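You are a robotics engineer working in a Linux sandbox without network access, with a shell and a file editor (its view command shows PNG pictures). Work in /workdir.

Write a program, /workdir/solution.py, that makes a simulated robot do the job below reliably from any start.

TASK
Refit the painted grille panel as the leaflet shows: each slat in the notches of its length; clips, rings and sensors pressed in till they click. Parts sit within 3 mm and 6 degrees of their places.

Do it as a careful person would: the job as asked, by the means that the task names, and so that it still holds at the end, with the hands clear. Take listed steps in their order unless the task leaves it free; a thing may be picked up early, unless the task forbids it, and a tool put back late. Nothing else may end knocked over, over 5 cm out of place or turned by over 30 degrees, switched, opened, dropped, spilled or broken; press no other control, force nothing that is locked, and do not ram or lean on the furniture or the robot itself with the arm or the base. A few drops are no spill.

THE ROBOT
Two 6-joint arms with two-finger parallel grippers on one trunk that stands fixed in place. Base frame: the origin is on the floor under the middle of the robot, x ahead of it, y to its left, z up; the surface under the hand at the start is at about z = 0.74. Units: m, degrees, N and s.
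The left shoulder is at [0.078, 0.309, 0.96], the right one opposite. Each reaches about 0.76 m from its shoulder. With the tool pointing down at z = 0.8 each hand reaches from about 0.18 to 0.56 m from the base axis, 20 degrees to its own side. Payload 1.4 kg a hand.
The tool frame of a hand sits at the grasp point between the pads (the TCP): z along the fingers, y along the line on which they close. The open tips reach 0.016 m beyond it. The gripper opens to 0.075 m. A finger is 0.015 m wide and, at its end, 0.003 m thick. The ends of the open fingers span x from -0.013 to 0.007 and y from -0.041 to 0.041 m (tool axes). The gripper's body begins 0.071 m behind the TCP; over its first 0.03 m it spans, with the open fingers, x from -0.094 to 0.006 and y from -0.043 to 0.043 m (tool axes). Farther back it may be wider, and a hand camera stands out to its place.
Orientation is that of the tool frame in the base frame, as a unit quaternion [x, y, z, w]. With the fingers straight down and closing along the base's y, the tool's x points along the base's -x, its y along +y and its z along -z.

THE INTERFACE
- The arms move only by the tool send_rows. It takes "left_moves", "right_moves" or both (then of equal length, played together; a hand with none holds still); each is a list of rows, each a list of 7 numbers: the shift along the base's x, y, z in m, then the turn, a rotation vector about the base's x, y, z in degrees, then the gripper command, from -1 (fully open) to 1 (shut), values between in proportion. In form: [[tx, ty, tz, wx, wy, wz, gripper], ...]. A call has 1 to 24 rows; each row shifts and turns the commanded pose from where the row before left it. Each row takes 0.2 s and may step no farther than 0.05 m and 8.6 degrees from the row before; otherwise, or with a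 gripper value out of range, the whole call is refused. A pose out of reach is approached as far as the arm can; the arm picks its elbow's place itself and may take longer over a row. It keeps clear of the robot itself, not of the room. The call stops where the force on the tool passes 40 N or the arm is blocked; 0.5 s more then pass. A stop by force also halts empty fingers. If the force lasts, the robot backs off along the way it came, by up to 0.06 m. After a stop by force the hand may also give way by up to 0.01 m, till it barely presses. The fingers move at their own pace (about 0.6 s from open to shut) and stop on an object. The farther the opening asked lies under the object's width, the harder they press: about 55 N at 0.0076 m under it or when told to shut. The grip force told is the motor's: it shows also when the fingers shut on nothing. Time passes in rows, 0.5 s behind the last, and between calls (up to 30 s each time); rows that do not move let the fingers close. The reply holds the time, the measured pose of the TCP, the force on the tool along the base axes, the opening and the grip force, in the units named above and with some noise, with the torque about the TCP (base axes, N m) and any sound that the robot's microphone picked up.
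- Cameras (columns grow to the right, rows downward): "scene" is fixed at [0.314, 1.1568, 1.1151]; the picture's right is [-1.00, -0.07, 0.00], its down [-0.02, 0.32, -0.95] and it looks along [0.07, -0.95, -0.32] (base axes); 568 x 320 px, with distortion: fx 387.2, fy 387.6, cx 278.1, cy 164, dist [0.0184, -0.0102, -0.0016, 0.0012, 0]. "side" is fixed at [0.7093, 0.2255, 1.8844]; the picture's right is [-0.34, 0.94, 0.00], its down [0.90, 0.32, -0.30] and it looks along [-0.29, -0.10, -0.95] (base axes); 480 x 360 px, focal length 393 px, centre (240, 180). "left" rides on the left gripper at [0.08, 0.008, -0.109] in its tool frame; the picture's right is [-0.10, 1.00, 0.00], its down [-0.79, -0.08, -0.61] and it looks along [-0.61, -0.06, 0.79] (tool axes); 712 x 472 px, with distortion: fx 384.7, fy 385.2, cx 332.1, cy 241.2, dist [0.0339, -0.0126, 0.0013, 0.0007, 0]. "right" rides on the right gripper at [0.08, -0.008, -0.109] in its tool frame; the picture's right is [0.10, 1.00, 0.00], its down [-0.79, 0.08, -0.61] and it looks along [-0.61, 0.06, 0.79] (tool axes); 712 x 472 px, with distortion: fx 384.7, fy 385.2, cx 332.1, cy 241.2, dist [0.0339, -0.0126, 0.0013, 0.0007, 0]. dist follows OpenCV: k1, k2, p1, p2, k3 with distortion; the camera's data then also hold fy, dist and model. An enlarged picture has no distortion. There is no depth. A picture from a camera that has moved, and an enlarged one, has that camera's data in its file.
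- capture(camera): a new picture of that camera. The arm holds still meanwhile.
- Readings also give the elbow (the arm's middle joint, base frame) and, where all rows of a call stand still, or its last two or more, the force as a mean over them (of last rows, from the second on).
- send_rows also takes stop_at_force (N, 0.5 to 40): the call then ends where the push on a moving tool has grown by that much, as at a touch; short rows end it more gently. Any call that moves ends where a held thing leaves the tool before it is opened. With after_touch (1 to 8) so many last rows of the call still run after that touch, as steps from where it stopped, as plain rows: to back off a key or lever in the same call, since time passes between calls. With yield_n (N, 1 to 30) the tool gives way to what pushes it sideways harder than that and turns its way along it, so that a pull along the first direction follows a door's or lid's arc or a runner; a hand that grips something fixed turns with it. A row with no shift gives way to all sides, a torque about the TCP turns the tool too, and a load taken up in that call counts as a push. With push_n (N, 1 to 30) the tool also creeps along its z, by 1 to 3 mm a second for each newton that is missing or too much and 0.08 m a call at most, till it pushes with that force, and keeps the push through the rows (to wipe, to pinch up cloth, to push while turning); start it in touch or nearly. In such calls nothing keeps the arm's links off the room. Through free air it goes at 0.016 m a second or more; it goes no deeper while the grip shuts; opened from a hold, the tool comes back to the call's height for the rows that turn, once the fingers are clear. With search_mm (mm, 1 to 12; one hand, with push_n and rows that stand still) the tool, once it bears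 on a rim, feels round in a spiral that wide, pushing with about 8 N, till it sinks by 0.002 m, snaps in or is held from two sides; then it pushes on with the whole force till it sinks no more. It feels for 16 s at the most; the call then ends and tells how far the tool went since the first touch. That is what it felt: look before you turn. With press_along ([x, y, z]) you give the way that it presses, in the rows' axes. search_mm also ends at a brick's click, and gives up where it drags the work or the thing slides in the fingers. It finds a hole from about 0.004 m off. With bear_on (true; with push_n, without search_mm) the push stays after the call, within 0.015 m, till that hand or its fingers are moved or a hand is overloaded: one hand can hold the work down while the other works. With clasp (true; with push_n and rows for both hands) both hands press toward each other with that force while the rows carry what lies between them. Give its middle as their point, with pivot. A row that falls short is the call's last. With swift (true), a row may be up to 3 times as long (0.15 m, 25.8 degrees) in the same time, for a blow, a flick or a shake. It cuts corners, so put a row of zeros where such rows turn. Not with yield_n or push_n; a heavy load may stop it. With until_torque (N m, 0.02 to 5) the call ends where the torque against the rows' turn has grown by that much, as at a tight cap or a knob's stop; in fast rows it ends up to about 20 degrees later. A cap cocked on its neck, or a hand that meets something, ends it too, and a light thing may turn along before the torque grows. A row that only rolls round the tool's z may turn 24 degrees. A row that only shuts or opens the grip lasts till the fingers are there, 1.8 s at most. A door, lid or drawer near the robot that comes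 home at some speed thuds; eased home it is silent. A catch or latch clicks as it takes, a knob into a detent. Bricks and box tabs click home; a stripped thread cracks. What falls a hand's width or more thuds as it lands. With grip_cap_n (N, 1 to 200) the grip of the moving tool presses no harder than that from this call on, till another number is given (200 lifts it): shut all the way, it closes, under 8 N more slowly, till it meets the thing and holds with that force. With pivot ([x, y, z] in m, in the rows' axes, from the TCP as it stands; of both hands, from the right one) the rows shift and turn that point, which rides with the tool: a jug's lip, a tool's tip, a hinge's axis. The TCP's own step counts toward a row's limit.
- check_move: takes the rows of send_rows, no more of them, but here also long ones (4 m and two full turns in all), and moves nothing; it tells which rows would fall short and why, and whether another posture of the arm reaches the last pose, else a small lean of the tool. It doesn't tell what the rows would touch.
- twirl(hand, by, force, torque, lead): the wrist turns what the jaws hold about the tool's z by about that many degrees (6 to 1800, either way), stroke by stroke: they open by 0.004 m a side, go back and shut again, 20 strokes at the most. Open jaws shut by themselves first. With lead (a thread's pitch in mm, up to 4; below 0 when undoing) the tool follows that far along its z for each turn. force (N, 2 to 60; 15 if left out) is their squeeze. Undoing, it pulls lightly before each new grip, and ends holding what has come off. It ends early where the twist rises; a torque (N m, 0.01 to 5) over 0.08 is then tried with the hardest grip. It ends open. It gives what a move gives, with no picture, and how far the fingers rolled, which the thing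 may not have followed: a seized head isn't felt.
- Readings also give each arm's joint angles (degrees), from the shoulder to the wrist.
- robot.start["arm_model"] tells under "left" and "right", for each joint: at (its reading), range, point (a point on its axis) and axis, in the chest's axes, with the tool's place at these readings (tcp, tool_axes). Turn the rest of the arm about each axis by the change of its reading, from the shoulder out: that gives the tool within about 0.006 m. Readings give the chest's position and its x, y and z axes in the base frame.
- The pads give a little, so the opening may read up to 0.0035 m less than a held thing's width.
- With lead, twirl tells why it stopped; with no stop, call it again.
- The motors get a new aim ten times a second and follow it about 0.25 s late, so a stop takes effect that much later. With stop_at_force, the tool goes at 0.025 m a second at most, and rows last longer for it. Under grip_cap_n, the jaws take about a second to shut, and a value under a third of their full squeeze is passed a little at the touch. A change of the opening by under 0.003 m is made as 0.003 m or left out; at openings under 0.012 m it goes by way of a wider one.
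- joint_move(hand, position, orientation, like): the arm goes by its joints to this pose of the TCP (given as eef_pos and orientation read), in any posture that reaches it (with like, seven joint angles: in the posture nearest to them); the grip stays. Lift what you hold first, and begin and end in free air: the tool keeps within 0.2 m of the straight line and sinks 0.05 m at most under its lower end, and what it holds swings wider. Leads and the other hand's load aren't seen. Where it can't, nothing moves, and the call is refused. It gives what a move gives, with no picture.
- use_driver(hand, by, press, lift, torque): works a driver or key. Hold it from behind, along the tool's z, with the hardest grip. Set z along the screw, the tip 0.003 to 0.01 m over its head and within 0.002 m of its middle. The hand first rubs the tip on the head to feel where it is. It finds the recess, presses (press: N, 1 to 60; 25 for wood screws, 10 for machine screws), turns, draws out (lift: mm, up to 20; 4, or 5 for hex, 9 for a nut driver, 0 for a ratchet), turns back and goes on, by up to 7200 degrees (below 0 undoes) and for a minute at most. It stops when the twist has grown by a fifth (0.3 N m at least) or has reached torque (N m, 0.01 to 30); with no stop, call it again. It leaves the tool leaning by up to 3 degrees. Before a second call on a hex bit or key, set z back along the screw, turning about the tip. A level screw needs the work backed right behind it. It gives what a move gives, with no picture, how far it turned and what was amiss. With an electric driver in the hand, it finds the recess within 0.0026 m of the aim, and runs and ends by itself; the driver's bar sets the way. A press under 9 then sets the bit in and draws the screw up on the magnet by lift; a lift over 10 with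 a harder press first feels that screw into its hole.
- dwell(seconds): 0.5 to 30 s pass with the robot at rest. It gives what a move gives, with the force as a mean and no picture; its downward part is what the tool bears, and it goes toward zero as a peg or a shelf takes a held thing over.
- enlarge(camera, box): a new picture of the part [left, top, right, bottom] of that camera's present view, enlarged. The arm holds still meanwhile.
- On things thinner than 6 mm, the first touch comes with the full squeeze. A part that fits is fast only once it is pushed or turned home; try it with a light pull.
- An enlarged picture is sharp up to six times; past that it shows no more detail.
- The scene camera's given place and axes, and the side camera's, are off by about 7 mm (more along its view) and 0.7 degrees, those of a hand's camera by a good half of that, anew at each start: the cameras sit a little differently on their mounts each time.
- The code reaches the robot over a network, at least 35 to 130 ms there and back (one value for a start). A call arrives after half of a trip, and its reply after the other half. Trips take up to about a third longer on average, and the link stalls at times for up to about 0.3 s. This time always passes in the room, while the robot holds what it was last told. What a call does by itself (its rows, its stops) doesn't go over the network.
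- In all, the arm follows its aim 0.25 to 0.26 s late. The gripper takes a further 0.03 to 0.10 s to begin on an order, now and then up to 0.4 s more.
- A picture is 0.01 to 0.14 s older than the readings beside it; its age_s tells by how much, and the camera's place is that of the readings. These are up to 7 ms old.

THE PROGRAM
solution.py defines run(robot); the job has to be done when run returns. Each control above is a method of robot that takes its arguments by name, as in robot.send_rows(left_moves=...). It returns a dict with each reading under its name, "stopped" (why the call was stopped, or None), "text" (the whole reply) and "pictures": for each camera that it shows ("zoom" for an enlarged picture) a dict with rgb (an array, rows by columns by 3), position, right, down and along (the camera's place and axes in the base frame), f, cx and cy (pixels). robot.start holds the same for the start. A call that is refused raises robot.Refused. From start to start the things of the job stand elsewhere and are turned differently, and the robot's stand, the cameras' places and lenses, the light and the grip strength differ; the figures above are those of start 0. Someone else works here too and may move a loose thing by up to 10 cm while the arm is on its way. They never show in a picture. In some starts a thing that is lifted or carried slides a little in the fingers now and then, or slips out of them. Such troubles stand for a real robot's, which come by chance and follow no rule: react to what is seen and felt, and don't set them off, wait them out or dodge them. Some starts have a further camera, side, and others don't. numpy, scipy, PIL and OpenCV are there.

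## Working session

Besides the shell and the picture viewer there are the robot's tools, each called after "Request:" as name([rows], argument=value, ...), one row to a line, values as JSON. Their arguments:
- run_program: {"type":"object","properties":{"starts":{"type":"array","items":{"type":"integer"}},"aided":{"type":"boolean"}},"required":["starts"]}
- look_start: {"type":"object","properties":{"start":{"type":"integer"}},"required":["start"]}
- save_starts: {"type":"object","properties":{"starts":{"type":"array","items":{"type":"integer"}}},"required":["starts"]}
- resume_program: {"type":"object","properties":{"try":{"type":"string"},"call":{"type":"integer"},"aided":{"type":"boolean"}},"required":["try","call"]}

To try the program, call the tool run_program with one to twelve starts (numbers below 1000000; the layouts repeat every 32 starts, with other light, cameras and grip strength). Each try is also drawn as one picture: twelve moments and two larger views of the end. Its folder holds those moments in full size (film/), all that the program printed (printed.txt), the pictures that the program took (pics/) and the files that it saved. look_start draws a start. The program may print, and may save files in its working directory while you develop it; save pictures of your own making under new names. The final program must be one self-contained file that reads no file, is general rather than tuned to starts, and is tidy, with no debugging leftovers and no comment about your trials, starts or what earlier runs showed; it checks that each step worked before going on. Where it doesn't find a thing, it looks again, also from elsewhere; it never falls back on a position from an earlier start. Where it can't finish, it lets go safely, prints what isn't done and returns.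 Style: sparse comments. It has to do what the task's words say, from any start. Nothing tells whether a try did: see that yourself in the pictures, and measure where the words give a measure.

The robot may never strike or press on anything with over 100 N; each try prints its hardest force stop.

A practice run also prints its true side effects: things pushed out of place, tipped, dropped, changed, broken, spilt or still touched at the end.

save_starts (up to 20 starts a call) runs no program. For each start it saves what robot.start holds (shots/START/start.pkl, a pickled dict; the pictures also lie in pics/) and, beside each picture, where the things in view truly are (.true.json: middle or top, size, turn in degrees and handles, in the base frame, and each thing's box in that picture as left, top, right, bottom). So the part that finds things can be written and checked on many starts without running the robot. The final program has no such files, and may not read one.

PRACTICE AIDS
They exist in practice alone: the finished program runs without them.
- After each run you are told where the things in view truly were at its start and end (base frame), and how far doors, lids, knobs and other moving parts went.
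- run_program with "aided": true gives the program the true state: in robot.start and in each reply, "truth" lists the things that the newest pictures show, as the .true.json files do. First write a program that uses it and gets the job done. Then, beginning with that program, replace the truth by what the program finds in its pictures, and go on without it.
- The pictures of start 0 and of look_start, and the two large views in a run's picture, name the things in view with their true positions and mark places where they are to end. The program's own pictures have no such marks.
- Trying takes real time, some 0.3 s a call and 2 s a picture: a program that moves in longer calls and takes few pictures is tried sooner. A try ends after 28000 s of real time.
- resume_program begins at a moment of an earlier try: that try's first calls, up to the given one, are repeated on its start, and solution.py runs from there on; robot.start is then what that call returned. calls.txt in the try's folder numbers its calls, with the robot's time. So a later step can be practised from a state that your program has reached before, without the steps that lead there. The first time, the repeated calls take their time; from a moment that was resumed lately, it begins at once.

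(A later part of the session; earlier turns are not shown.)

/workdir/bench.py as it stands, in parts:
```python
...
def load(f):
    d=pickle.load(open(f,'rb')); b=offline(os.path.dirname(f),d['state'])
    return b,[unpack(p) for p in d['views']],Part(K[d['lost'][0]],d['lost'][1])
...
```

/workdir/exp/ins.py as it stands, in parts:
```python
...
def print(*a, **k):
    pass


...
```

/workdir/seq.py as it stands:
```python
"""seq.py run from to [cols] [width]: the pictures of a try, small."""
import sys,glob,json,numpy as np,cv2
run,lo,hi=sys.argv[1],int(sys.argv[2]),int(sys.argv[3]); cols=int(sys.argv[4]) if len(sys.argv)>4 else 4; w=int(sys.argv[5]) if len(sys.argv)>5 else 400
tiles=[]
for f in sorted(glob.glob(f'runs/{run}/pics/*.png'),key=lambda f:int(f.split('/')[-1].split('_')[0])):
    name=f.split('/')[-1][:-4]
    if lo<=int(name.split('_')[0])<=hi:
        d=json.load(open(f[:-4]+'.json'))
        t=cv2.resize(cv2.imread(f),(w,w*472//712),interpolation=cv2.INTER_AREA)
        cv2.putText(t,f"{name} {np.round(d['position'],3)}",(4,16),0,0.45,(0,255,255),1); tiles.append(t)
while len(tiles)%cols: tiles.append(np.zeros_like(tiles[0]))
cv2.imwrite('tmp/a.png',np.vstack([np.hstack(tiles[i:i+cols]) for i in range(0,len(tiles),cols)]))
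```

Request:
run_program(starts=[344,345,346,347,348,349,350,351,353,354,361,365])

```text
start 344: the program ran to its end; ended at 1003 s after 576 calls; force stops 0; side effects: none; picture: runs/039_start344/film.png
truly, at the start (base frame, m): shortest slat middle [0.36, -0.043, 0.751], turned -90.0 degrees; short slat middle [0.358, 0.222, 0.751], turned 85.0 degrees; long slat middle [0.3, -0.048, 0.751], turned 94.0 degrees; longest slat middle [0.312, 0.277, 0.751], turned -88.0 degrees; side trim middle [0.41, 0.468, 0.748], turned -151.0 degrees; fog light middle [0.699, 0.385, 0.757], turned 136.0 degrees; side trim middle [0.269, -0.32, 0.748], turned -173.0 degrees; fog light middle [0.606, 0.043, 0.757], turned 172.0 degrees; fog light ring middle [0.476, 0.598, 0.747], turned 168.0 degrees; fog light ring middle [0.475, -0.189, 0.747], turned 102.0 degrees; parking sensor middle [0.491, 0.449, 0.753], turned -111.0 degrees; parking sensor middle [0.578, 0.453, 0.753], turned 19.0 degrees; push clip middle [0.352, -0.232, 0.749], turned 146.0 degrees; push clip middle [0.707, -0.211, 0.749], turned 180.0 degrees; push clip middle [0.542, -0.176, 0.749], turned -130.0 degrees; push clip middle [0.401, -0.176, 0.749], turned 5.0 degrees
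truly, at the end (base frame, m): shortest slat middle [0.441, 0.102, 0.771], turned -90.0 degrees; short slat middle [0.468, 0.1, 0.771], turned -90.0 degrees; long slat middle [0.493, 0.102, 0.771], turned 90.0 degrees; longest slat middle [0.52, 0.102, 0.771], turned 90.0 degrees; side trim middle [0.481, 0.211, 0.778], turned -76.0 degrees; fog light middle [0.503, 0.282, 0.771], turned 141.0 degrees; side trim middle [0.481, -0.009, 0.778], turned -104.0 degrees; fog light middle [0.503, -0.08, 0.771], turned 142.0 degrees; fog light ring middle [0.503, 0.282, 0.777], turned 54.0 degrees; fog light ring middle [0.503, -0.08, 0.777], turned -136.0 degrees; parking sensor middle [0.437, 0.267, 0.767], turned -111.0 degrees; parking sensor middle [0.437, -0.065, 0.767], turned 170.0 degrees; push clip middle [0.424, 0.197, 0.776], turned -167.0 degrees; push clip middle [0.538, -0.023, 0.776], turned 178.0 degrees; push clip middle [0.424, 0.005, 0.776], turned -179.0 degrees; clip block middle [0.465, -0.29, 0.748], turned -90.0 degrees
Trying again: a push clip can't be reached as planned.
All parts are fitted.

start 345: the program ran to its end; ended at 1267 s after 679 calls; force stops 0; side effects: none; picture: runs/039_start345/film.png
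truly, at the start (base frame, m): shortest slat middle [0.282, -0.054, 0.751], turned -82.0 degrees; short slat middle [0.219, 0.222, 0.751], turned -94.0 degrees; long slat middle [0.236, -0.044, 0.751], turned -88.0 degrees; longest slat middle [0.283, 0.231, 0.751], turned -91.0 degrees; side trim middle [0.322, 0.235, 0.748], turned 177.0 degrees; fog light middle [0.364, 0.474, 0.757], turned -142.0 degrees; side trim middle [0.269, -0.195, 0.748], turned -96.0 degrees; fog light middle [0.47, -0.205, 0.757], turned 19.0 degrees; fog light ring middle [0.508, 0.427, 0.747], turned 91.0 degrees; fog light ring middle [0.624, -0.26, 0.747], turned 116.0 degrees; parking sensor middle [0.403, 0.403, 0.753], turned 5.0 degrees; parking sensor middle [0.459, 0.566, 0.753], turned 8.0 degrees; push clip middle [0.333, -0.077, 0.751], turned 160.0 degrees; push clip middle [0.441, -0.418, 0.749], turned 165.0 degrees; push clip middle [0.529, -0.297, 0.749], turned -58.0 degrees; push clip middle [0.258, -0.26, 0.749], turned 135.0 degrees
truly, at the end (base frame, m): shortest slat middle [0.391, 0.1, 0.771], turned -90.0 degrees; short slat middle [0.417, 0.1, 0.771], turned -90.0 degrees; long slat middle [0.442, 0.1, 0.771], turned -90.0 degrees; longest slat middle [0.469, 0.101, 0.771], turned -90.0 degrees; side trim middle [0.429, 0.21, 0.778], turned -75.0 degrees; fog light middle [0.45, 0.281, 0.771], turned -140.0 degrees; side trim middle [0.43, -0.009, 0.778], turned -104.0 degrees; fog light middle [0.453, -0.081, 0.771], turned 20.0 degrees; fog light ring middle [0.45, 0.281, 0.777], turned -1.0 degrees; fog light ring middle [0.453, -0.081, 0.777], turned 121.0 degrees; parking sensor middle [0.384, 0.265, 0.767], turned 5.0 degrees; parking sensor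 middle [0.387, -0.067, 0.767], turned 138.0 degrees; push clip middle [0.372, 0.195, 0.776], turned -179.0 degrees; push clip middle [0.373, 0.004, 0.776], turned 129.0 degrees; push clip middle [0.487, -0.024, 0.776], turned -89.0 degrees; clip block middle [0.415, -0.29, 0.748], turned -90.0 degrees
Trying again: a long slat slipped out of the fingers.
Trying again: a long slat slipped out of the fingers.
Trying again: the hand finds no clear way.
Trying again: a long slat wasn't gripped.
Trying again: a long slat was put back.
Trying again: the hand finds no clear way.
Trying again: a push clip can't be reached as planned.
Trying again: a push clip can't be reached as planned.
All parts are fitted.

start 346: the program ran to its end; ended at 1119 s after 622 calls; force stops 0; side effects: none; picture: runs/039_start346/film.png
truly, at the start (base frame, m): shortest slat middle [0.341, 0.085, 0.751], turned -82.0 degrees; short slat middle [0.28, 0.418, 0.751], turned 104.0 degrees; long slat middle [0.256, 0.1, 0.751], turned -82.0 degrees; longest slat middle [0.353, 0.416, 0.751], turned -97.0 degrees; side trim middle [0.436, 0.569, 0.748], turned -87.0 degrees; fog light middle [0.507, 0.678, 0.757], turned -160.0 degrees; side trim middle [0.342, -0.266, 0.748], turned -140.0 degrees; fog light middle [0.297, -0.073, 0.757], turned -130.0 degrees; fog light ring middle [0.773, 0.487, 0.747], turned 169.0 degrees; fog light ring middle [0.608, -0.052, 0.747], turned -26.0 degrees; parking sensor middle [0.35, 0.705, 0.753], turned 50.0 degrees; parking sensor middle [0.598, 0.408, 0.753], turned 159.0 degrees; push clip middle [0.607, -0.16, 0.749], turned -41.0 degrees; push clip middle [0.476, -0.041, 0.749], turned 146.0 degrees; push clip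 middle [0.393, -0.05, 0.749], turned 48.0 degrees; push clip middle [0.274, -0.174, 0.749], turned -146.0 degrees
truly, at the end (base frame, m): shortest slat middle [0.441, 0.248, 0.771], turned 91.0 degrees; short slat middle [0.466, 0.249, 0.771], turned 90.0 degrees; long slat middle [0.492, 0.248, 0.771], turned 90.0 degrees; longest slat middle [0.518, 0.249, 0.771], turned -90.0 degrees; side trim middle [0.479, 0.358, 0.778], turned -76.0 degrees; fog light middle [0.501, 0.43, 0.771], turned 160.0 degrees; side trim middle [0.48, 0.139, 0.778], turned -104.0 degrees; fog light middle [0.502, 0.068, 0.771], turned -70.0 degrees; fog light ring middle [0.501, 0.43, 0.777], turned 161.0 degrees; fog light ring middle [0.502, 0.068, 0.777], turned -25.0 degrees; parking sensor middle [0.435, 0.415, 0.767], turned -79.0 degrees; parking sensor middle [0.436, 0.083, 0.767], turned 79.0 degrees; push clip middle [0.423, 0.153, 0.776], turned 164.0 degrees; push clip middle [0.537, 0.125, 0.776], turned 171.0 degrees; push clip middle [0.422, 0.344, 0.776], turned 147.0 degrees; push clip middle [0.536, 0.373, 0.776], turned 109.0 degrees
Trying again: a side trim isn't in its seat.
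Trying again: a push clip can't be reached as planned.
Trying again: a fog light slipped out of the fingers.
Trying again: a fog light ring lay where it couldn't be taken.
All parts are fitted.

start 347: the program ran to its end; ended at 1003 s after 600 calls; force stops 0; side effects: none; picture: runs/039_start347/film.png
truly, at the start (base frame, m): shortest slat middle [0.394, 0.002, 0.751], turned -94.0 degrees; short slat middle [0.295, 0.302, 0.751], turned -87.0 degrees; long slat middle [0.336, -0.015, 0.751], turned -89.0 degrees; longest slat middle [0.379, 0.296, 0.751], turned -85.0 degrees; side trim middle [0.431, 0.496, 0.748], turned -94.0 degrees; fog light middle [0.658, 0.421, 0.757], turned 165.0 degrees; side trim middle [0.438, -0.172, 0.748], turned -85.0 degrees; fog light middle [0.725, -0.244, 0.757], turned -29.0 degrees; fog light ring middle [0.368, 0.597, 0.747], turned 123.0 degrees; fog light ring middle [0.664, 0.12, 0.747], turned -92.0 degrees; parking sensor middle [0.574, 0.442, 0.753], turned -13.0 degrees; parking sensor middle [0.493, 0.419, 0.753], turned 177.0 degrees; push clip middle [0.381, -0.267, 0.749], turned 137.0 degrees; push clip middle [0.557, -0.139, 0.75], turned 84.0 degrees; push clip middle [0.717, -0.097, 0.749], turned 158.0 degrees; push clip middle [0.572, -0.174, 0.749], turned -167.0 degrees
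truly, at the end (base frame, m): shortest slat middle [0.491, 0.15, 0.771], turned -89.0 degrees; short slat middle [0.517, 0.15, 0.771], turned 91.0 degrees; long slat middle [0.543, 0.15, 0.771], turned -90.0 degrees; longest slat middle [0.569, 0.15, 0.771], turned -90.0 degrees; side trim middle [0.53, 0.26, 0.778], turned -75.0 degrees; fog light middle [0.55, 0.331, 0.771], turned 166.0 degrees; side trim middle [0.532, 0.04, 0.778], turned -103.0 degrees; fog light middle [0.553, -0.031, 0.771], turned -30.0 degrees; fog light ring middle [0.551, 0.331, 0.777], turned -129.0 degrees; fog light ring middle [0.553, -0.031, 0.777], turned -79.0 degrees; parking sensor middle [0.487, -0.017, 0.767], turned -63.0 degrees; parking sensor middle [0.485, 0.315, 0.767], turned 177.0 degrees; push clip middle [0.588, 0.026, 0.776], turned -180.0 degrees; push clip middle [0.474, 0.054, 0.776], turned -101.0 degrees; push clip middle [0.586, 0.274, 0.776], turned 165.0 degrees; push clip middle [0.472, 0.245, 0.776], turned -157.0 degrees
Trying again: a push clip was put back.
All parts are fitted.

start 348: the program ran to its end; ended at 1078 s after 662 calls; force stops 0; side effects: none; picture: runs/039_start348/film.png
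truly, at the start (base frame, m): shortest slat middle [0.321, 0.112, 0.751], turned -89.0 degrees; short slat middle [0.28, 0.442, 0.751], turned -79.0 degrees; long slat middle [0.276, 0.141, 0.751], turned -81.0 degrees; longest slat middle [0.354, 0.4, 0.751], turned 98.0 degrees; side trim middle [0.305, 0.664, 0.748], turned 38.0 degrees; fog light middle [0.596, 0.646, 0.757], turned 86.0 degrees; side trim middle [0.407, -0.058, 0.748], turned -90.0 degrees; fog light middle [0.51, -0.267, 0.757], turned -53.0 degrees; fog light ring middle [0.531, 0.556, 0.747], turned -87.0 degrees; fog light ring middle [0.307, -0.175, 0.747], turned 179.0 degrees; parking sensor middle [0.45, 0.643, 0.753], turned -52.0 degrees; parking sensor middle [0.385, 0.555, 0.753], turned -105.0 degrees; push clip middle [0.662, 0.0, 0.749], turned 50.0 degrees; push clip middle [0.629, 0.08, 0.749], turned 66.0 degrees; push clip middle [0.27, -0.047, 0.749], turned 125.0 degrees; push clip middle [0.519, -0.043, 0.749], turned -34.0 degrees
truly, at the end (base frame, m): shortest slat middle [0.442, 0.249, 0.771], turned 90.0 degrees; short slat middle [0.467, 0.251, 0.771], turned 90.0 degrees; long slat middle [0.494, 0.25, 0.771], turned 90.0 degrees; longest slat middle [0.519, 0.25, 0.771], turned 90.0 degrees; side trim middle [0.48, 0.36, 0.778], turned -76.0 degrees; fog light middle [0.501, 0.432, 0.771], turned 56.0 degrees; side trim middle [0.481, 0.14, 0.778], turned -104.0 degrees; fog light ring middle [0.502, 0.431, 0.777], turned 92.0 degrees; fog light ring middle [0.503, 0.069, 0.777], turned -138.0 degrees; parking sensor middle [0.436, 0.416, 0.767], turned 10.0 degrees; parking sensor middle [0.437, 0.084, 0.767], turned -105.0 degrees; push clip middle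 [0.424, 0.154, 0.776], turned -168.0 degrees; push clip middle [0.537, 0.375, 0.776], turned 146.0 degrees; push clip middle [0.538, 0.126, 0.776], turned 163.0 degrees; push clip middle [0.423, 0.346, 0.776], turned 119.0 degrees; grille panel middle [0.48, 0.25, 0.762], turned -90.0 degrees
Trying again: a push clip isn't where it was.
Trying again: a push clip can't be reached as planned.
Trying again: a push clip was put back.
All parts are fitted.

start 349: the program ran to its end; ended at 940 s after 566 calls; force stops 0; side effects: none; picture: runs/039_start349/film.png
truly, at the start (base frame, m): shortest slat middle [0.317, -0.022, 0.751], turned -91.0 degrees; short slat middle [0.268, 0.269, 0.751], turned -91.0 degrees; long slat middle [0.267, -0.054, 0.751], turned -85.0 degrees; longest slat middle [0.309, 0.262, 0.751], turned -89.0 degrees; side trim middle [0.407, 0.397, 0.748], turned 92.0 degrees; fog light middle [0.582, 0.441, 0.757], turned 4.0 degrees; side trim middle [0.384, -0.179, 0.748], turned -99.0 degrees; fog light middle [0.361, -0.411, 0.757], turned 144.0 degrees; fog light ring middle [0.498, 0.552, 0.747], turned -60.0 degrees; fog light ring middle [0.64, -0.362, 0.747], turned -125.0 degrees; parking sensor middle [0.619, 0.521, 0.753], turned -107.0 degrees; parking sensor middle [0.272, 0.442, 0.753], turned 129.0 degrees; push clip middle [0.578, -0.204, 0.749], turned 73.0 degrees; push clip middle [0.32, -0.235, 0.749], turned 10.0 degrees; push clip middle [0.297, -0.294, 0.749], turned 159.0 degrees; push clip middle [0.367, -0.001, 0.749], turned -10.0 degrees
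truly, at the end (base frame, m): shortest slat middle [0.441, 0.101, 0.771], turned -89.0 degrees; short slat middle [0.467, 0.101, 0.771], turned -89.0 degrees; long slat middle [0.493, 0.102, 0.771], turned -89.0 degrees; longest slat middle [0.519, 0.102, 0.771], turned -89.0 degrees; side trim middle [0.482, -0.009, 0.778], turned 76.0 degrees; fog light middle [0.499, 0.282, 0.771], turned 172.0 degrees; side trim middle [0.478, 0.211, 0.778], turned -75.0 degrees; fog light middle [0.505, -0.08, 0.771], turned -113.0 degrees; fog light ring middle [0.5, 0.282, 0.777], turned -171.0 degrees; fog light ring middle [0.504, -0.08, 0.777], turned -127.0 degrees; parking sensor middle [0.438, -0.066, 0.767], turned -126.0 degrees; parking sensor middle [0.434, 0.266, 0.767], turned 130.0 degrees; push clip middle [0.422, 0.196, 0.776], turned -170.0 degrees; push clip middle [0.535, 0.226, 0.776], turned -167.0 degrees; push clip middle [0.424, 0.004, 0.776], turned 171.0 degrees; push clip middle [0.539, -0.023, 0.776], turned 171.0 degrees
Trying again: a fog light isn't where it was.
All parts are fitted.

start 350: the program ran to its end; ended at 1041 s after 636 calls; force stops 0; side effects: none; picture: runs/039_start350/film.png
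truly, at the start (base frame, m): shortest slat middle [0.395, -0.1, 0.751], turned -76.0 degrees; short slat middle [0.354, 0.227, 0.751], turned -86.0 degrees; long slat middle [0.318, -0.066, 0.751], turned -98.0 degrees; longest slat middle [0.392, 0.152, 0.751], turned -91.0 degrees; side trim middle [0.572, 0.403, 0.748], turned 100.0 degrees; fog light middle [0.594, 0.33, 0.757], turned 122.0 degrees; side trim middle [0.401, -0.255, 0.748], turned -95.0 degrees; fog light middle [0.535, -0.265, 0.757], turned -153.0 degrees; fog light ring middle [0.701, 0.454, 0.747], turned -75.0 degrees; fog light ring middle [0.663, -0.234, 0.747], turned -95.0 degrees; parking sensor middle [0.466, 0.393, 0.753], turned 168.0 degrees; parking sensor middle [0.456, 0.444, 0.753], turned 96.0 degrees; push clip middle [0.411, -0.321, 0.749], turned -120.0 degrees; push clip middle [0.461, -0.412, 0.749], turned -161.0 degrees; push clip middle [0.706, -0.348, 0.749], turned -136.0 degrees; push clip middle [0.699, -0.169, 0.749], turned -78.0 degrees
truly, at the end (base frame, m): shortest slat middle [0.491, 0.051, 0.771], turned -90.0 degrees; short slat middle [0.517, 0.052, 0.771], turned -89.0 degrees; long slat middle [0.543, 0.052, 0.771], turned -89.0 degrees; longest slat middle [0.569, 0.052, 0.771], turned -89.0 degrees; side trim middle [0.529, 0.161, 0.778], turned 105.0 degrees; fog light middle [0.55, 0.233, 0.771], turned -79.0 degrees; side trim middle [0.532, -0.059, 0.778], turned -103.0 degrees; fog light middle [0.553, -0.129, 0.771], turned -103.0 degrees; fog light ring middle [0.55, 0.232, 0.777], turned -81.0 degrees; fog light ring middle [0.554, -0.13, 0.777], turned -103.0 degrees; parking sensor middle [0.484, 0.216, 0.767], turned 166.0 degrees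; parking sensor middle [0.488, -0.116, 0.767], turned 56.0 degrees; push clip middle [0.474, -0.045, 0.776], turned -179.0 degrees; push clip middle [0.585, 0.176, 0.776], turned -172.0 degrees; push clip middle [0.472, 0.146, 0.776], turned -168.0 degrees; push clip middle [0.588, -0.073, 0.776], turned -143.0 degrees
Trying again: a push clip wasn't gripped.
Trying again: a push clip was put back.
Trying again: a push clip can't be reached as planned.
Trying again: a fog light ring isn't where it was.
All parts are fitted.

start 351: the program ran to its end; ended at 1142 s after 618 calls; force stops 0; side effects: none; picture: runs/039_start351/film.png
truly, at the start (base frame, m): shortest slat middle [0.339, 0.081, 0.751], turned -77.0 degrees; short slat middle [0.249, 0.334, 0.751], turned -83.0 degrees; long slat middle [0.269, 0.091, 0.751], turned -92.0 degrees; longest slat middle [0.339, 0.37, 0.751], turned -97.0 degrees; side trim middle [0.406, 0.653, 0.748], turned -48.0 degrees; fog light middle [0.67, 0.543, 0.757], turned -179.0 degrees; side trim middle [0.429, -0.094, 0.748], turned -132.0 degrees; fog light middle [0.727, -0.106, 0.757], turned -175.0 degrees; fog light ring middle [0.558, 0.65, 0.747], turned -45.0 degrees; fog light ring middle [0.616, -0.111, 0.747], turned -68.0 degrees; parking sensor middle [0.442, 0.552, 0.753], turned -156.0 degrees; parking sensor middle [0.61, 0.424, 0.753], turned 132.0 degrees; push clip middle [0.254, -0.233, 0.749], turned 84.0 degrees; push clip middle [0.276, -0.188, 0.749], turned 147.0 degrees; push clip middle [0.625, -0.212, 0.749], turned -129.0 degrees; push clip middle [0.643, -0.033, 0.749], turned -37.0 degrees
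truly, at the end (base frame, m): shortest slat middle [0.441, 0.201, 0.771], turned 91.0 degrees; short slat middle [0.467, 0.201, 0.771], turned 91.0 degrees; long slat middle [0.492, 0.201, 0.771], turned -89.0 degrees; longest slat middle [0.518, 0.202, 0.771], turned 91.0 degrees; side trim middle [0.479, 0.311, 0.778], turned -75.0 degrees; fog light middle [0.499, 0.382, 0.771], turned 164.0 degrees; side trim middle [0.482, 0.091, 0.778], turned -104.0 degrees; fog light middle [0.504, 0.02, 0.771], turned 167.0 degrees; fog light ring middle [0.5, 0.382, 0.777], turned -84.0 degrees; fog light ring middle [0.504, 0.02, 0.777], turned -86.0 degrees; parking sensor middle [0.434, 0.366, 0.767], turned -156.0 degrees; parking sensor middle [0.438, 0.034, 0.767], turned 124.0 degrees; push clip middle [0.538, 0.077, 0.776], turned 180.0 degrees; push clip middle [0.424, 0.104, 0.776], turned 172.0 degrees; push clip middle [0.422, 0.296, 0.776], turned 169.0 degrees; push clip middle [0.535, 0.326, 0.776], turned 124.0 degrees
Trying again: a shortest slat lies askew in the fingers.
Trying again: a shortest slat slipped out of the fingers.
Trying again: a shortest slat was put back.
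Trying again: a shortest slat isn't in its seat.
Trying again: a push clip was put back.
All parts are fitted.

start 353: the program ran to its end; ended at 969 s after 562 calls; force stops 0; side effects: none; picture: runs/039_start353/film.png
truly, at the start (base frame, m): shortest slat middle [0.357, -0.069, 0.751], turned -94.0 degrees; short slat middle [0.313, 0.195, 0.751], turned -90.0 degrees; long slat middle [0.314, -0.07, 0.751], turned -86.0 degrees; longest slat middle [0.381, 0.199, 0.751], turned 80.0 degrees; side trim middle [0.454, 0.422, 0.748], turned 161.0 degrees; fog light middle [0.691, 0.403, 0.757], turned 78.0 degrees; side trim middle [0.463, -0.209, 0.748], turned -80.0 degrees; fog light middle [0.646, -0.118, 0.757], turned 179.0 degrees; fog light ring middle [0.533, 0.587, 0.747], turned 144.0 degrees; fog light ring middle [0.443, -0.417, 0.747], turned 172.0 degrees; parking sensor middle [0.621, 0.483, 0.753], turned -68.0 degrees; parking sensor middle [0.389, 0.496, 0.753], turned 68.0 degrees; push clip middle [0.398, -0.12, 0.749], turned -114.0 degrees; push clip middle [0.643, -0.171, 0.749], turned -174.0 degrees; push clip middle [0.557, -0.361, 0.749], turned -149.0 degrees; push clip middle [0.345, -0.258, 0.749], turned -147.0 degrees
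truly, at the end (base frame, m): shortest slat middle [0.491, 0.1, 0.771], turned -89.0 degrees; short slat middle [0.517, 0.1, 0.771], turned -89.0 degrees; long slat middle [0.543, 0.101, 0.771], turned -89.0 degrees; longest slat middle [0.569, 0.102, 0.771], turned 91.0 degrees; side trim middle [0.529, 0.21, 0.778], turned 105.0 degrees; fog light middle [0.55, 0.281, 0.771], turned 71.0 degrees; side trim middle [0.532, -0.01, 0.778], turned -103.0 degrees; fog light middle [0.555, -0.08, 0.771], turned 160.0 degrees; fog light ring middle [0.55, 0.282, 0.777], turned 115.0 degrees; fog light ring middle [0.554, -0.08, 0.777], turned -170.0 degrees; parking sensor middle [0.488, -0.066, 0.767], turned -77.0 degrees; parking sensor middle [0.484, 0.266, 0.767], turned 68.0 degrees; push clip middle [0.474, 0.004, 0.776], turned -154.0 degrees; push clip middle [0.585, 0.225, 0.776], turned 179.0 degrees; push clip middle [0.588, -0.023, 0.776], turned 167.0 degrees; push clip middle [0.472, 0.195, 0.776], turned -168.0 degrees
All parts are fitted.

start 354: the program ran to its end; ended at 1228 s after 795 calls; force stops 0; side effects: none; picture: runs/039_start354/film.png
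truly, at the start (base frame, m): shortest slat middle [0.315, 0.131, 0.751], turned -88.0 degrees; short slat middle [0.257, 0.38, 0.751], turned -101.0 degrees; long slat middle [0.276, 0.022, 0.751], turned -85.0 degrees; longest slat middle [0.35, 0.383, 0.751], turned -87.0 degrees; side trim middle [0.376, 0.61, 0.748], turned 4.0 degrees; fog light middle [0.574, 0.525, 0.757], turned 93.0 degrees; side trim middle [0.577, -0.249, 0.748], turned -70.0 degrees; fog light middle [0.617, 0.31, 0.757], turned 142.0 degrees; fog light ring middle [0.483, 0.575, 0.747], turned -165.0 degrees; fog light ring middle [0.67, 0.021, 0.747], turned -93.0 degrees; parking sensor middle [0.539, 0.721, 0.753], turned -67.0 degrees; parking sensor middle [0.454, 0.663, 0.753], turned -72.0 degrees; push clip middle [0.377, 0.041, 0.749], turned -160.0 degrees; push clip middle [0.594, 0.045, 0.749], turned -137.0 degrees; push clip middle [0.368, 0.11, 0.749], turned 178.0 degrees; push clip middle [0.688, -0.107, 0.749], turned -15.0 degrees
truly, at the end (base frame, m): shortest slat middle [0.442, 0.248, 0.771], turned 90.0 degrees; short slat middle [0.468, 0.249, 0.771], turned -89.0 degrees; long slat middle [0.494, 0.249, 0.771], turned 90.0 degrees; longest slat middle [0.519, 0.249, 0.771], turned -89.0 degrees; side trim middle [0.48, 0.359, 0.778], turned -75.0 degrees; fog light middle [0.504, 0.069, 0.771], turned 89.0 degrees; side trim middle [0.481, 0.139, 0.778], turned -104.0 degrees; fog light middle [0.501, 0.43, 0.771], turned 146.0 degrees; fog light ring middle [0.501, 0.431, 0.777], turned 165.0 degrees; fog light ring middle [0.504, 0.069, 0.777], turned -122.0 degrees; parking sensor middle [0.438, 0.083, 0.767], turned -104.0 degrees; parking sensor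 middle [0.435, 0.415, 0.767], turned -131.0 degrees; push clip middle [0.538, 0.126, 0.776], turned 148.0 degrees; push clip middle [0.536, 0.374, 0.776], turned 146.0 degrees; push clip middle [0.423, 0.345, 0.776], turned 84.0 degrees; push clip middle [0.424, 0.153, 0.776], turned 176.0 degrees
Trying again: a push clip wasn't gripped.
Trying again: a push clip can't be reached as planned.
Trying again: a push clip can't be reached as planned.
Trying again: a push clip can't be reached as planned.
Trying again: a push clip can't be reached as planned.
Trying again: a push clip can't be reached as planned.
Trying again: a push clip can't be reached as planned.
Trying again: a push clip can't be reached as planned.
Trying again: a push clip was put back.
All parts are fitted.

start 361: the program ran to its end; ended at 1022 s after 618 calls; force stops 1, the hardest at 40 N; side effects: none; picture: runs/039_start361/film.png
truly, at the start (base frame, m): shortest slat middle [0.287, 0.063, 0.751], turned -91.0 degrees; short slat middle [0.321, 0.249, 0.751], turned -91.0 degrees; long slat middle [0.23, 0.003, 0.751], turned -81.0 degrees; longest slat middle [0.259, 0.328, 0.751], turned -84.0 degrees; side trim middle [0.254, 0.501, 0.748], turned -97.0 degrees; fog light middle [0.367, 0.578, 0.757], turned -11.0 degrees; side trim middle [0.251, -0.239, 0.748], turned 39.0 degrees; fog light middle [0.346, -0.103, 0.757], turned -23.0 degrees; fog light ring middle [0.516, 0.559, 0.747], turned -2.0 degrees; fog light ring middle [0.497, -0.093, 0.747], turned -99.0 degrees; parking sensor middle [0.473, 0.498, 0.753], turned -98.0 degrees; parking sensor middle [0.245, 0.603, 0.753], turned -105.0 degrees; push clip middle [0.586, -0.181, 0.749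], turned 18.0 degrees; push clip middle [0.425, -0.119, 0.749], turned -17.0 degrees; push clip middle [0.35, -0.263, 0.749], turned 144.0 degrees; push clip middle [0.6, -0.054, 0.749], turned -92.0 degrees
truly, at the end (base frame, m): shortest slat middle [0.391, 0.201, 0.771], turned -90.0 degrees; short slat middle [0.418, 0.201, 0.771], turned 90.0 degrees; long slat middle [0.444, 0.2, 0.771], turned -90.0 degrees; longest slat middle [0.47, 0.202, 0.771], turned 91.0 degrees; side trim middle [0.43, 0.311, 0.778], turned -75.0 degrees; fog light middle [0.451, 0.382, 0.771], turned -12.0 degrees; side trim middle [0.432, 0.091, 0.778], turned -104.0 degrees; fog light middle [0.454, 0.02, 0.771], turned -38.0 degrees; fog light ring middle [0.451, 0.382, 0.777], turned -127.0 degrees; fog light ring middle [0.454, 0.02, 0.777], turned -31.0 degrees; parking sensor middle [0.385, 0.366, 0.767], turned -97.0 degrees; parking sensor middle [0.388, 0.034, 0.767], turned -105.0 degrees; push clip middle [0.374, 0.105, 0.776], turned 162.0 degrees; push clip middle [0.486, 0.325, 0.776], turned 85.0 degrees; push clip middle [0.488, 0.077, 0.776], turned 172.0 degrees; push clip middle [0.373, 0.296, 0.776], turned -128.0 degrees
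Trying again: a push clip can't be reached as planned.
Trying again: a fog light isn't where it was.
All parts are fitted.

start 365: the program ran to its end; ended at 1079 s after 636 calls; force stops 0; side effects: none; picture: runs/039_start365/film.png
truly, at the start (base frame, m): shortest slat middle [0.252, 0.043, 0.751], turned -92.0 degrees; short slat middle [0.217, 0.272, 0.751], turned -95.0 degrees; long slat middle [0.189, 0.03, 0.751], turned -87.0 degrees; longest slat middle [0.538, 0.246, 0.751], turned 80.0 degrees; side trim middle [0.399, 0.564, 0.748], turned 13.0 degrees; fog light middle [0.172, 0.552, 0.757], turned 56.0 degrees; side trim middle [0.321, -0.167, 0.748], turned -70.0 degrees; fog light middle [0.567, -0.139, 0.757], turned 4.0 degrees; fog light ring middle [0.49, 0.444, 0.747], turned -42.0 degrees; fog light ring middle [0.338, -0.312, 0.747], turned -130.0 degrees; parking sensor middle [0.264, 0.412, 0.753], turned 18.0 degrees; parking sensor middle [0.244, 0.558, 0.753], turned 122.0 degrees; push clip middle [0.503, -0.048, 0.749], turned -105.0 degrees; push clip middle [0.463, -0.355, 0.749], turned 159.0 degrees; push clip middle [0.539, -0.206, 0.749], turned 126.0 degrees; push clip middle [0.428, -0.297, 0.749], turned 161.0 degrees
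truly, at the end (base frame, m): shortest slat middle [0.341, 0.149, 0.771], turned 91.0 degrees; short slat middle [0.367, 0.15, 0.771], turned -89.0 degrees; long slat middle [0.394, 0.149, 0.771], turned -89.0 degrees; longest slat middle [0.42, 0.15, 0.771], turned -89.0 degrees; side trim middle [0.38, 0.26, 0.778], turned -75.0 degrees; fog light middle [0.4, 0.33, 0.771], turned 53.0 degrees; side trim middle [0.381, 0.04, 0.778], turned -103.0 degrees; fog light middle [0.404, -0.031, 0.771], turned -18.0 degrees; fog light ring middle [0.4, 0.331, 0.777], turned -39.0 degrees; fog light ring middle [0.404, -0.031, 0.777], turned -129.0 degrees; parking sensor middle [0.338, -0.017, 0.767], turned 16.0 degrees; parking sensor middle [0.334, 0.315, 0.767], turned 123.0 degrees; push clip middle [0.439, 0.026, 0.776], turned -180.0 degrees; push clip middle [0.324, 0.053, 0.776], turned -146.0 degrees; push clip middle [0.322, 0.244, 0.776], turned -162.0 degrees; push clip middle [0.436, 0.274, 0.776], turned -154.0 degrees
Trying again: a shortest slat slipped out of the fingers.
Trying again: a shortest slat can't be turned over.
Trying again: a shortest slat was put back.
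Trying again: a shortest slat was put back.
All parts are fitted.
```

```bash
cd /workdir; for r in 022 025 027 028 039; do echo -n "run $r: "; for d in runs/${r}_start*; do s=${d##*start}; n=$(grep -c "clip can't be reached" $d/printed.txt); echo -n "L$((s%32)):$n "; done; echo; done
python3 proj.py 039_start344 0.538 0.226 0.78 4 470 9999 && cp tmp/a.png tmp/b1.png
python3 proj.py 039_start345 0.486 0.224 0.78 4 570 9999 && cp tmp/a.png tmp/b2.png
python3 proj.py 039_start348 0.503 0.069 0.78 4 640 9999 && cp tmp/a.png tmp/b3.png
python3 -c "
import cv2,numpy as np
cv2.imwrite('tmp/a.png',np.vstack([cv2.imread(f'tmp/b{i}.png') for i in (1,2,3)]))"
```

```text
run 022: L0:0 L1:0 L2:0 L3:1 L4:0 L5:0 L8:0 L10:0 L11:2 L12:0 L13:0 L15:0 
run 025: L17:0 L19:0 L20:0 L26:0 L21:1 L23:0 L24:0 L25:0 L28:1 L29:0 L30:0 L31:0 
run 027: L0:1 L1:0 L2:0 L3:1 L4:0 L5:0 L6:2 L7:0 L8:0 L9:0 L10:0 L11:1 
run 028: L12:0 L13:0 L14:0 L15:0 L16:0 L17:0 L18:0 L19:0 L20:0 L21:0 L22:0 L23:0 
run 039: L24:1 L25:2 L26:1 L27:0 L28:1 L29:0 L30:1 L31:0 L1:0 L2:7 L9:1 L13:0 
```

View /workdir/tmp/a.png

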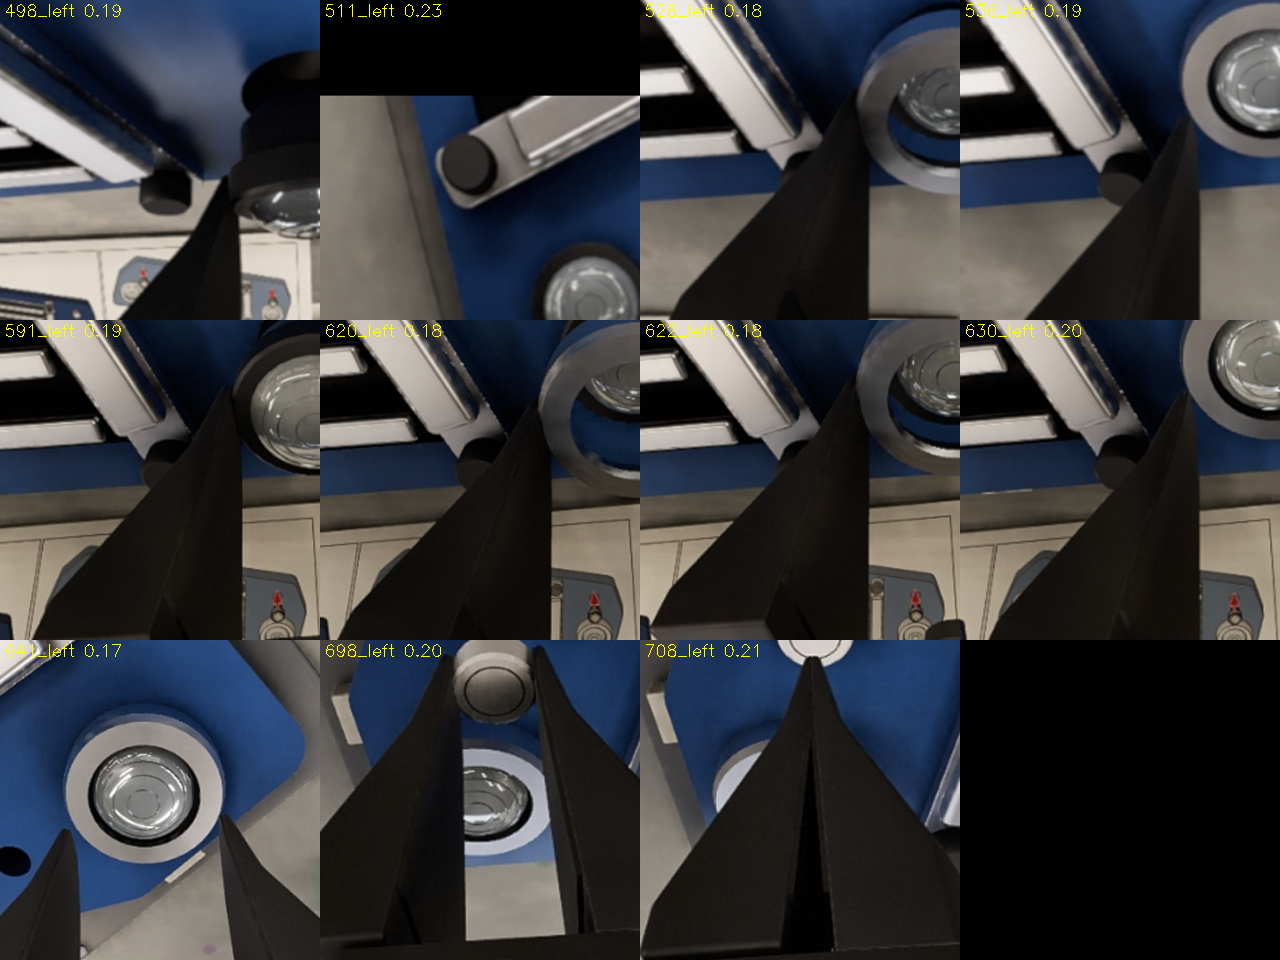

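```bash
cd /workdir && cat src/j_job.py | sed -n '1,260p' | grep -v "note(\|keep(\|tell(" | cut -c1-190
```

```text
# ---------------------------------------------------------------- the job

class Job(Hands):
    rechecked = False

    def open_seats(self, kind):
        taken = [part.seat for part in self.parts if part.kind is kind]
        return [k for k in range(len(kind.seats)) if k not in taken]

    def choose(self, parts):
        """The part to fit next: its cost, the part, the number of its seat, the arm and the price of each grip."""
        kind, relief = parts[0].kind, self.relief()
        G, own = grips(kind)
        seats = self.open_seats(kind)
        around = self.relief(parts[0]) if parts[0].astray else relief
        puts = np.array([[puttings(arm, kind, kind.seats[k], G, around)[0] for k in seats] for arm in self.arms])
        takes = np.array([[takings(arm, kind, part.T, G, relief)[0] + own for part in parts] for arm in self.arms])
        costs = (takes[:, :, None] + puts[:, None]).min(3)
        pairs = list(zip(*linear_sum_assignment(np.minimum(costs.min(0), DETOUR + 1))))
        scores = np.array([part.score for part in parts])
        effort = np.minimum(costs.min(0), DETOUR + 1 + takes.min((0, 2))[:, None]) - 5 * scores[:, None]
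        i, j = min(pairs, key=lambda pair: (scores[pair[0]] < SURE, effort[pair]))
        k = costs[:, i, j].argmin()
        return costs[k, i, j], parts[i], seats[j], self.arms[k], puts[k, j]

    def staging(self, part, seat):
        """Where to lay a part down so that it can go on to its seat: the cost, the arm, the place and the price of each grip."""
        kind, relief = part.kind, self.relief(part)
        G, own = grips(kind)
        overturned = bool(kind.round and part.T[2, 2] < -0.5)
        rest = kind.rests[overturned and kind in (FOG, SENSOR)]
        places = self.free_places(part, rest, 6 if not kind.round else 1 if rest[2, 2] > 0.99 else 12)
        if not len(places):
            return np.inf, None, None, None
        puts = [np.minimum(puttings(arm, kind, kind.seats[seat], G, relief)[0], 30 if overturned else np.inf) for arm in self.arms]
        onward = np.min([(takings(arm, kind, places, G, relief, loose=False)[0] + own + put).min(1) for arm, put in zip(self.arms, puts)], 0)
        best = np.argsort(onward)[:40]
        options = []
        for arm in self.arms:
            costs = takings(arm, kind, part.T, G, self.relief())[0] + own
            prices = np.full((len(best), len(G)), np.inf)
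            able = np.isfinite(costs)
            if able.any():
                prices[:, able] = puttings(arm, kind, places[best], G[able], relief, span(24 * overturned, 12))[0]
            totals = (prices + costs).min(1) + 1.5 * onward[best]
            k = totals.argmin()
            options.append((totals[k], arm, places[best[k]], prices[k]))
        return min(options, key=lambda option: option[0])

    def secure(self, part, seat, clicked=False):
        """Makes sure that a part which was put in its seat is home."""
        part.T, part.astray = part.kind.seats[seat], True
        if not part.kind.clicks:
            self.confirm(part)
        elif not clicked and not any(self.push(part, force) for force in (27, 30, 30)):
            raise Gone(part, "doesn't click")
        part.seat = seat
        for arm in self.arms:
            arm.failures.clear()

    def rescue_costs(self, part):
        return [seizings(arm, part, self.relief(part if part.kind.round else None))[0].min() for arm in self.arms]

    def awkward(self, part):
        """Whether every usual grip on a part is far worse than some other one."""
        G, own = grips(part.kind)
        usual = min((takings(arm, part.kind, part.T, G, self.relief())[0] + own).min() for arm in self.arms)
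        return usual > DETOUR and usual > min(self.rescue_costs(part)) + 7

    def rescue(self, part):
        """Moves a part that no usual grip suits to a free place, and turns it over if it needs that."""
        costs = self.rescue_costs(part)
        if np.isinf(min(costs)):
            if part.score > 0.5 and self.relief(part).height(part.middle) < TABLE + 9 * MM:
                self.drag(part)
            self.refute(part, "lay where it couldn't be taken")
        arm, other = self.arms if costs[0] < costs[1] else self.arms[::-1]
        overturned = part.T[2, 2] < 0.5 and (part.kind is RING or not part.kind.round)
        self.take(arm, part)
        if overturned:
            self.hand_over(arm, other)
        self.put_back(other if overturned else arm)

    def fit_one(self, family):
        """Takes a part to its seat or, where no one grip will do, to a better place on the table."""
        parts = sorted(self.loose(family), key=lambda part: -part.score - 0.4 * part.astray)
        first = parts[0]
        parts = [first] if first.astray or family is SLATS or first.score < SURE else [part for part in parts if not part.astray]
        if family is SLATS and not (first.astray and self.open_seats(first.kind)):
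            self.identify(first, [kind for kind in SLATS if self.open_seats(kind)])
        for seat in self.open_seats(first.kind):
            if first.kind.apart(first.T, first.kind.seats[seat]) < first.kind.entry / 2 and first.T[2, 2] > 0.5 and not self.rechecked:
                self.rechecked = True
                return self.secure(first, seat)
        cost, part, seat, arm, prices = self.choose(parts)
        if cost > DETOUR and self.awkward(part):
            return self.rescue(part)
        if cost > DETOUR:
            detour, other, place, tolls = self.staging(part, seat)
            if detour < cost:
                self.take(other, part, tolls)
                return self.lay_down(other, place)
        if np.isinf(cost):
            return self.rescue(part)
        self.take(arm, part, prices)
        arm.clicked = self.rechecked = False
        (self.feel_in if part.kind.round else self.lay_in)(arm, part.kind.seats[seat])
        self.let_go(arm)
        self.secure(part, seat, arm.clicked)

    def search(self, family, kind, around, unlike):
        """Looks at a place from three sides, and returns the views."""
        views = []
        for _ in range(3):
            views.append(self.view_of(np.r_[around[:2], TABLE] + grid((-0.1, 0.1), (-0.1, 0.1), [0]), 0.33, unlike=unlike + views, steep=True))
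        self.take_stock(self.shown(views, family, kind, around))
        return views

    def shown(self, views, family, kind, around):
        """The loose parts that views show round a place. What was known there before counts for less."""
        for part in self.loose(KINDS):
            part.score *= 0.8 if norm(part.middle[:2] - around[:2]) < 0.1 and (part.kind in family or not part.astray) else 1
        evidence = Evidence(views, around[:2] - 0.18, around[:2] + 0.18, TABLE, self.fixtures())
        found = find_parts(views, evidence, [other for other in FAMILIES if self.lacking(other)], self.fixtures(), family)
        if self.fallen:
            solid = self.fixtures() + [(part.shape, part.T) for part in self.parts if part.kind not in family or part.seat is not None or not part.astray]
            found += find_astray(views, kind, around, [kind.seats[k] for k in self.open_seats(kind)], solid)
        return found

    def find_again(self, family, lost):
        """Looks round where a part was last, over the whole table, round there from elsewhere, and over the panel."""
        kind = next(kind for kind in [lost.kind] + family if self.open_seats(kind))
        views = []
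        for around in [lost.middle, None, lost.middle] + self.fallen * [np.array([0, 0.12, 0]), np.array([0, -0.12, 0])]:
            if around is None:
                self.scan([], family)
            else:
                views = self.search(family, kind, around, views)
            if sum(part.score > 0.5 for part in self.loose(family)) == self.lacking(family):
                break

    def fit_family(self, family):
        lost, missing, self.fallen = None, False, False
        for _ in range(3 * self.lacking(family) + 12):
            try:
                for arm in self.arms:
                    if arm.load is not None:
                        self.put_back(arm)
                if missing or not self.loose(family):
                    self.find_again(family, lost or Part(family[0], np.eye(4)))
                    missing = False
                if not self.loose(family):
                    break
                self.fit_one(family)
            except Trouble as trouble:
                print(f"Trying again: {trouble}.")
                if isinstance(trouble, Gone):
                    self.parts.remove(trouble.part)
                    self.fallen |= trouble.part.lifted
                    doubtful = trouble.part in self.refuted and trouble.part.score < SURE
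                    lost, missing = lost if lost and doubtful else trouble.part, True
            save_state(self)  # dev
            if not self.lacking(family):
                return
        raise Trouble(f"a {family[0].name if len(family) == 1 else 'slat'} can't be found or fitted")

    def leave(self):
        """Lays down whatever is held, and takes both hands clear."""
        for arm in sorted(self.arms, key=lambda arm: arm.side in self.parked):
            with contextlib.suppress(Trouble):
                if arm.load is not None:
                    self.put_back(arm)
            with contextlib.suppress(Trouble):
                self.park(arm)


def run(robot):
    job = Job(robot)
    try:
        job.survey()
        for family in FAMILIES:
            job.fit_family(family)
    except Exception as trouble:
        print(f"Stopped: {trouble}.")
    job.leave()
    undone = [f"{len(job.open_seats(kind))} x {kind.name}" for kind in KINDS if job.open_seats(kind)]
    print("Not fitted: " + ", ".join(undone) + "." if undone else "All parts are fitted.")
```

```bash
cd /workdir && python3 - <<'EOF'
import glob,json,numpy as np
for f in sorted(glob.glob('runs/039_start354/pics/*.json'),key=lambda f:int(f.split('/')[-1].split('_')[0])):
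    n=int(f.split('/')[-1].split('_')[0]); d=json.load(open(f))
    if 270<n<660 and 'position' in d: print(f.split('/')[-1][:-5].replace('_right','R').replace('_left','L'), *(np.array(d['position'])*1000).round().astype(int), end=' | ')
EOF
```

```text
272L 508 146 1037 | 274L 420 311 964 | 278R 536 -68 818 | 286R 539 -74 801 | 289R 412 164 948 | 312L 343 162 942 | 320L 295 123 902 | 322L 267 124 876 | 329L 404 114 1081 | 332L 242 149 1058 | 334L 343 36 1066 | 336L 276 203 912 | 343L 274 204 904 | 346L 225 95 891 | 353L 270 165 932 | 360L 266 159 922 | 363L 278 350 802 | 374L 348 351 942 | 384R 505 -49 833 | 392R 509 -52 818 | 395R 203 35 819 | 404L 270 164 929 | 406L 219 94 905 | 413L 223 99 896 | 416L 275 421 894 | 423L 278 332 934 | 425L 275 423 903 | 432L 276 418 897 | 435L 220 194 890 | 441L 269 263 934 | 444L 222 192 905 | 449L 222 192 897 | 452L 240 414 894 | 458L 286 341 936 | 460L 236 417 906 | 468L 239 418 900 | 470L 235 298 895 | 477L 287 218 939 | 479L 237 299 908 | 485L 241 295 903 | 487L 273 324 893 | 493L 281 233 936 | 495L 270 324 906 | 502L 271 322 901 | 504L 390 289 888 | 511L 350 211 932 | 517L 353 217 922 | 520L 394 376 800 | 529L 561 292 933 | 540R 374 4 928 | 542R 287 34 898 | 550R 288 36 889 | 558R 282 -32 1060 | 562R 367 -44 1054 | 564R 270 -150 1038 | 566R 320 0 926 | 573R 306 -22 921 | 576R 392 121 805 | 578R 396 118 801 | 604R 398 120 804 | 628R 397 119 806 | 656L 531 52 938 | 658L 540 150 1035 | 
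```

```bash
cd /workdir && python3 seq.py 039_start354 384 520 6 266
```

```text
(no output)
```

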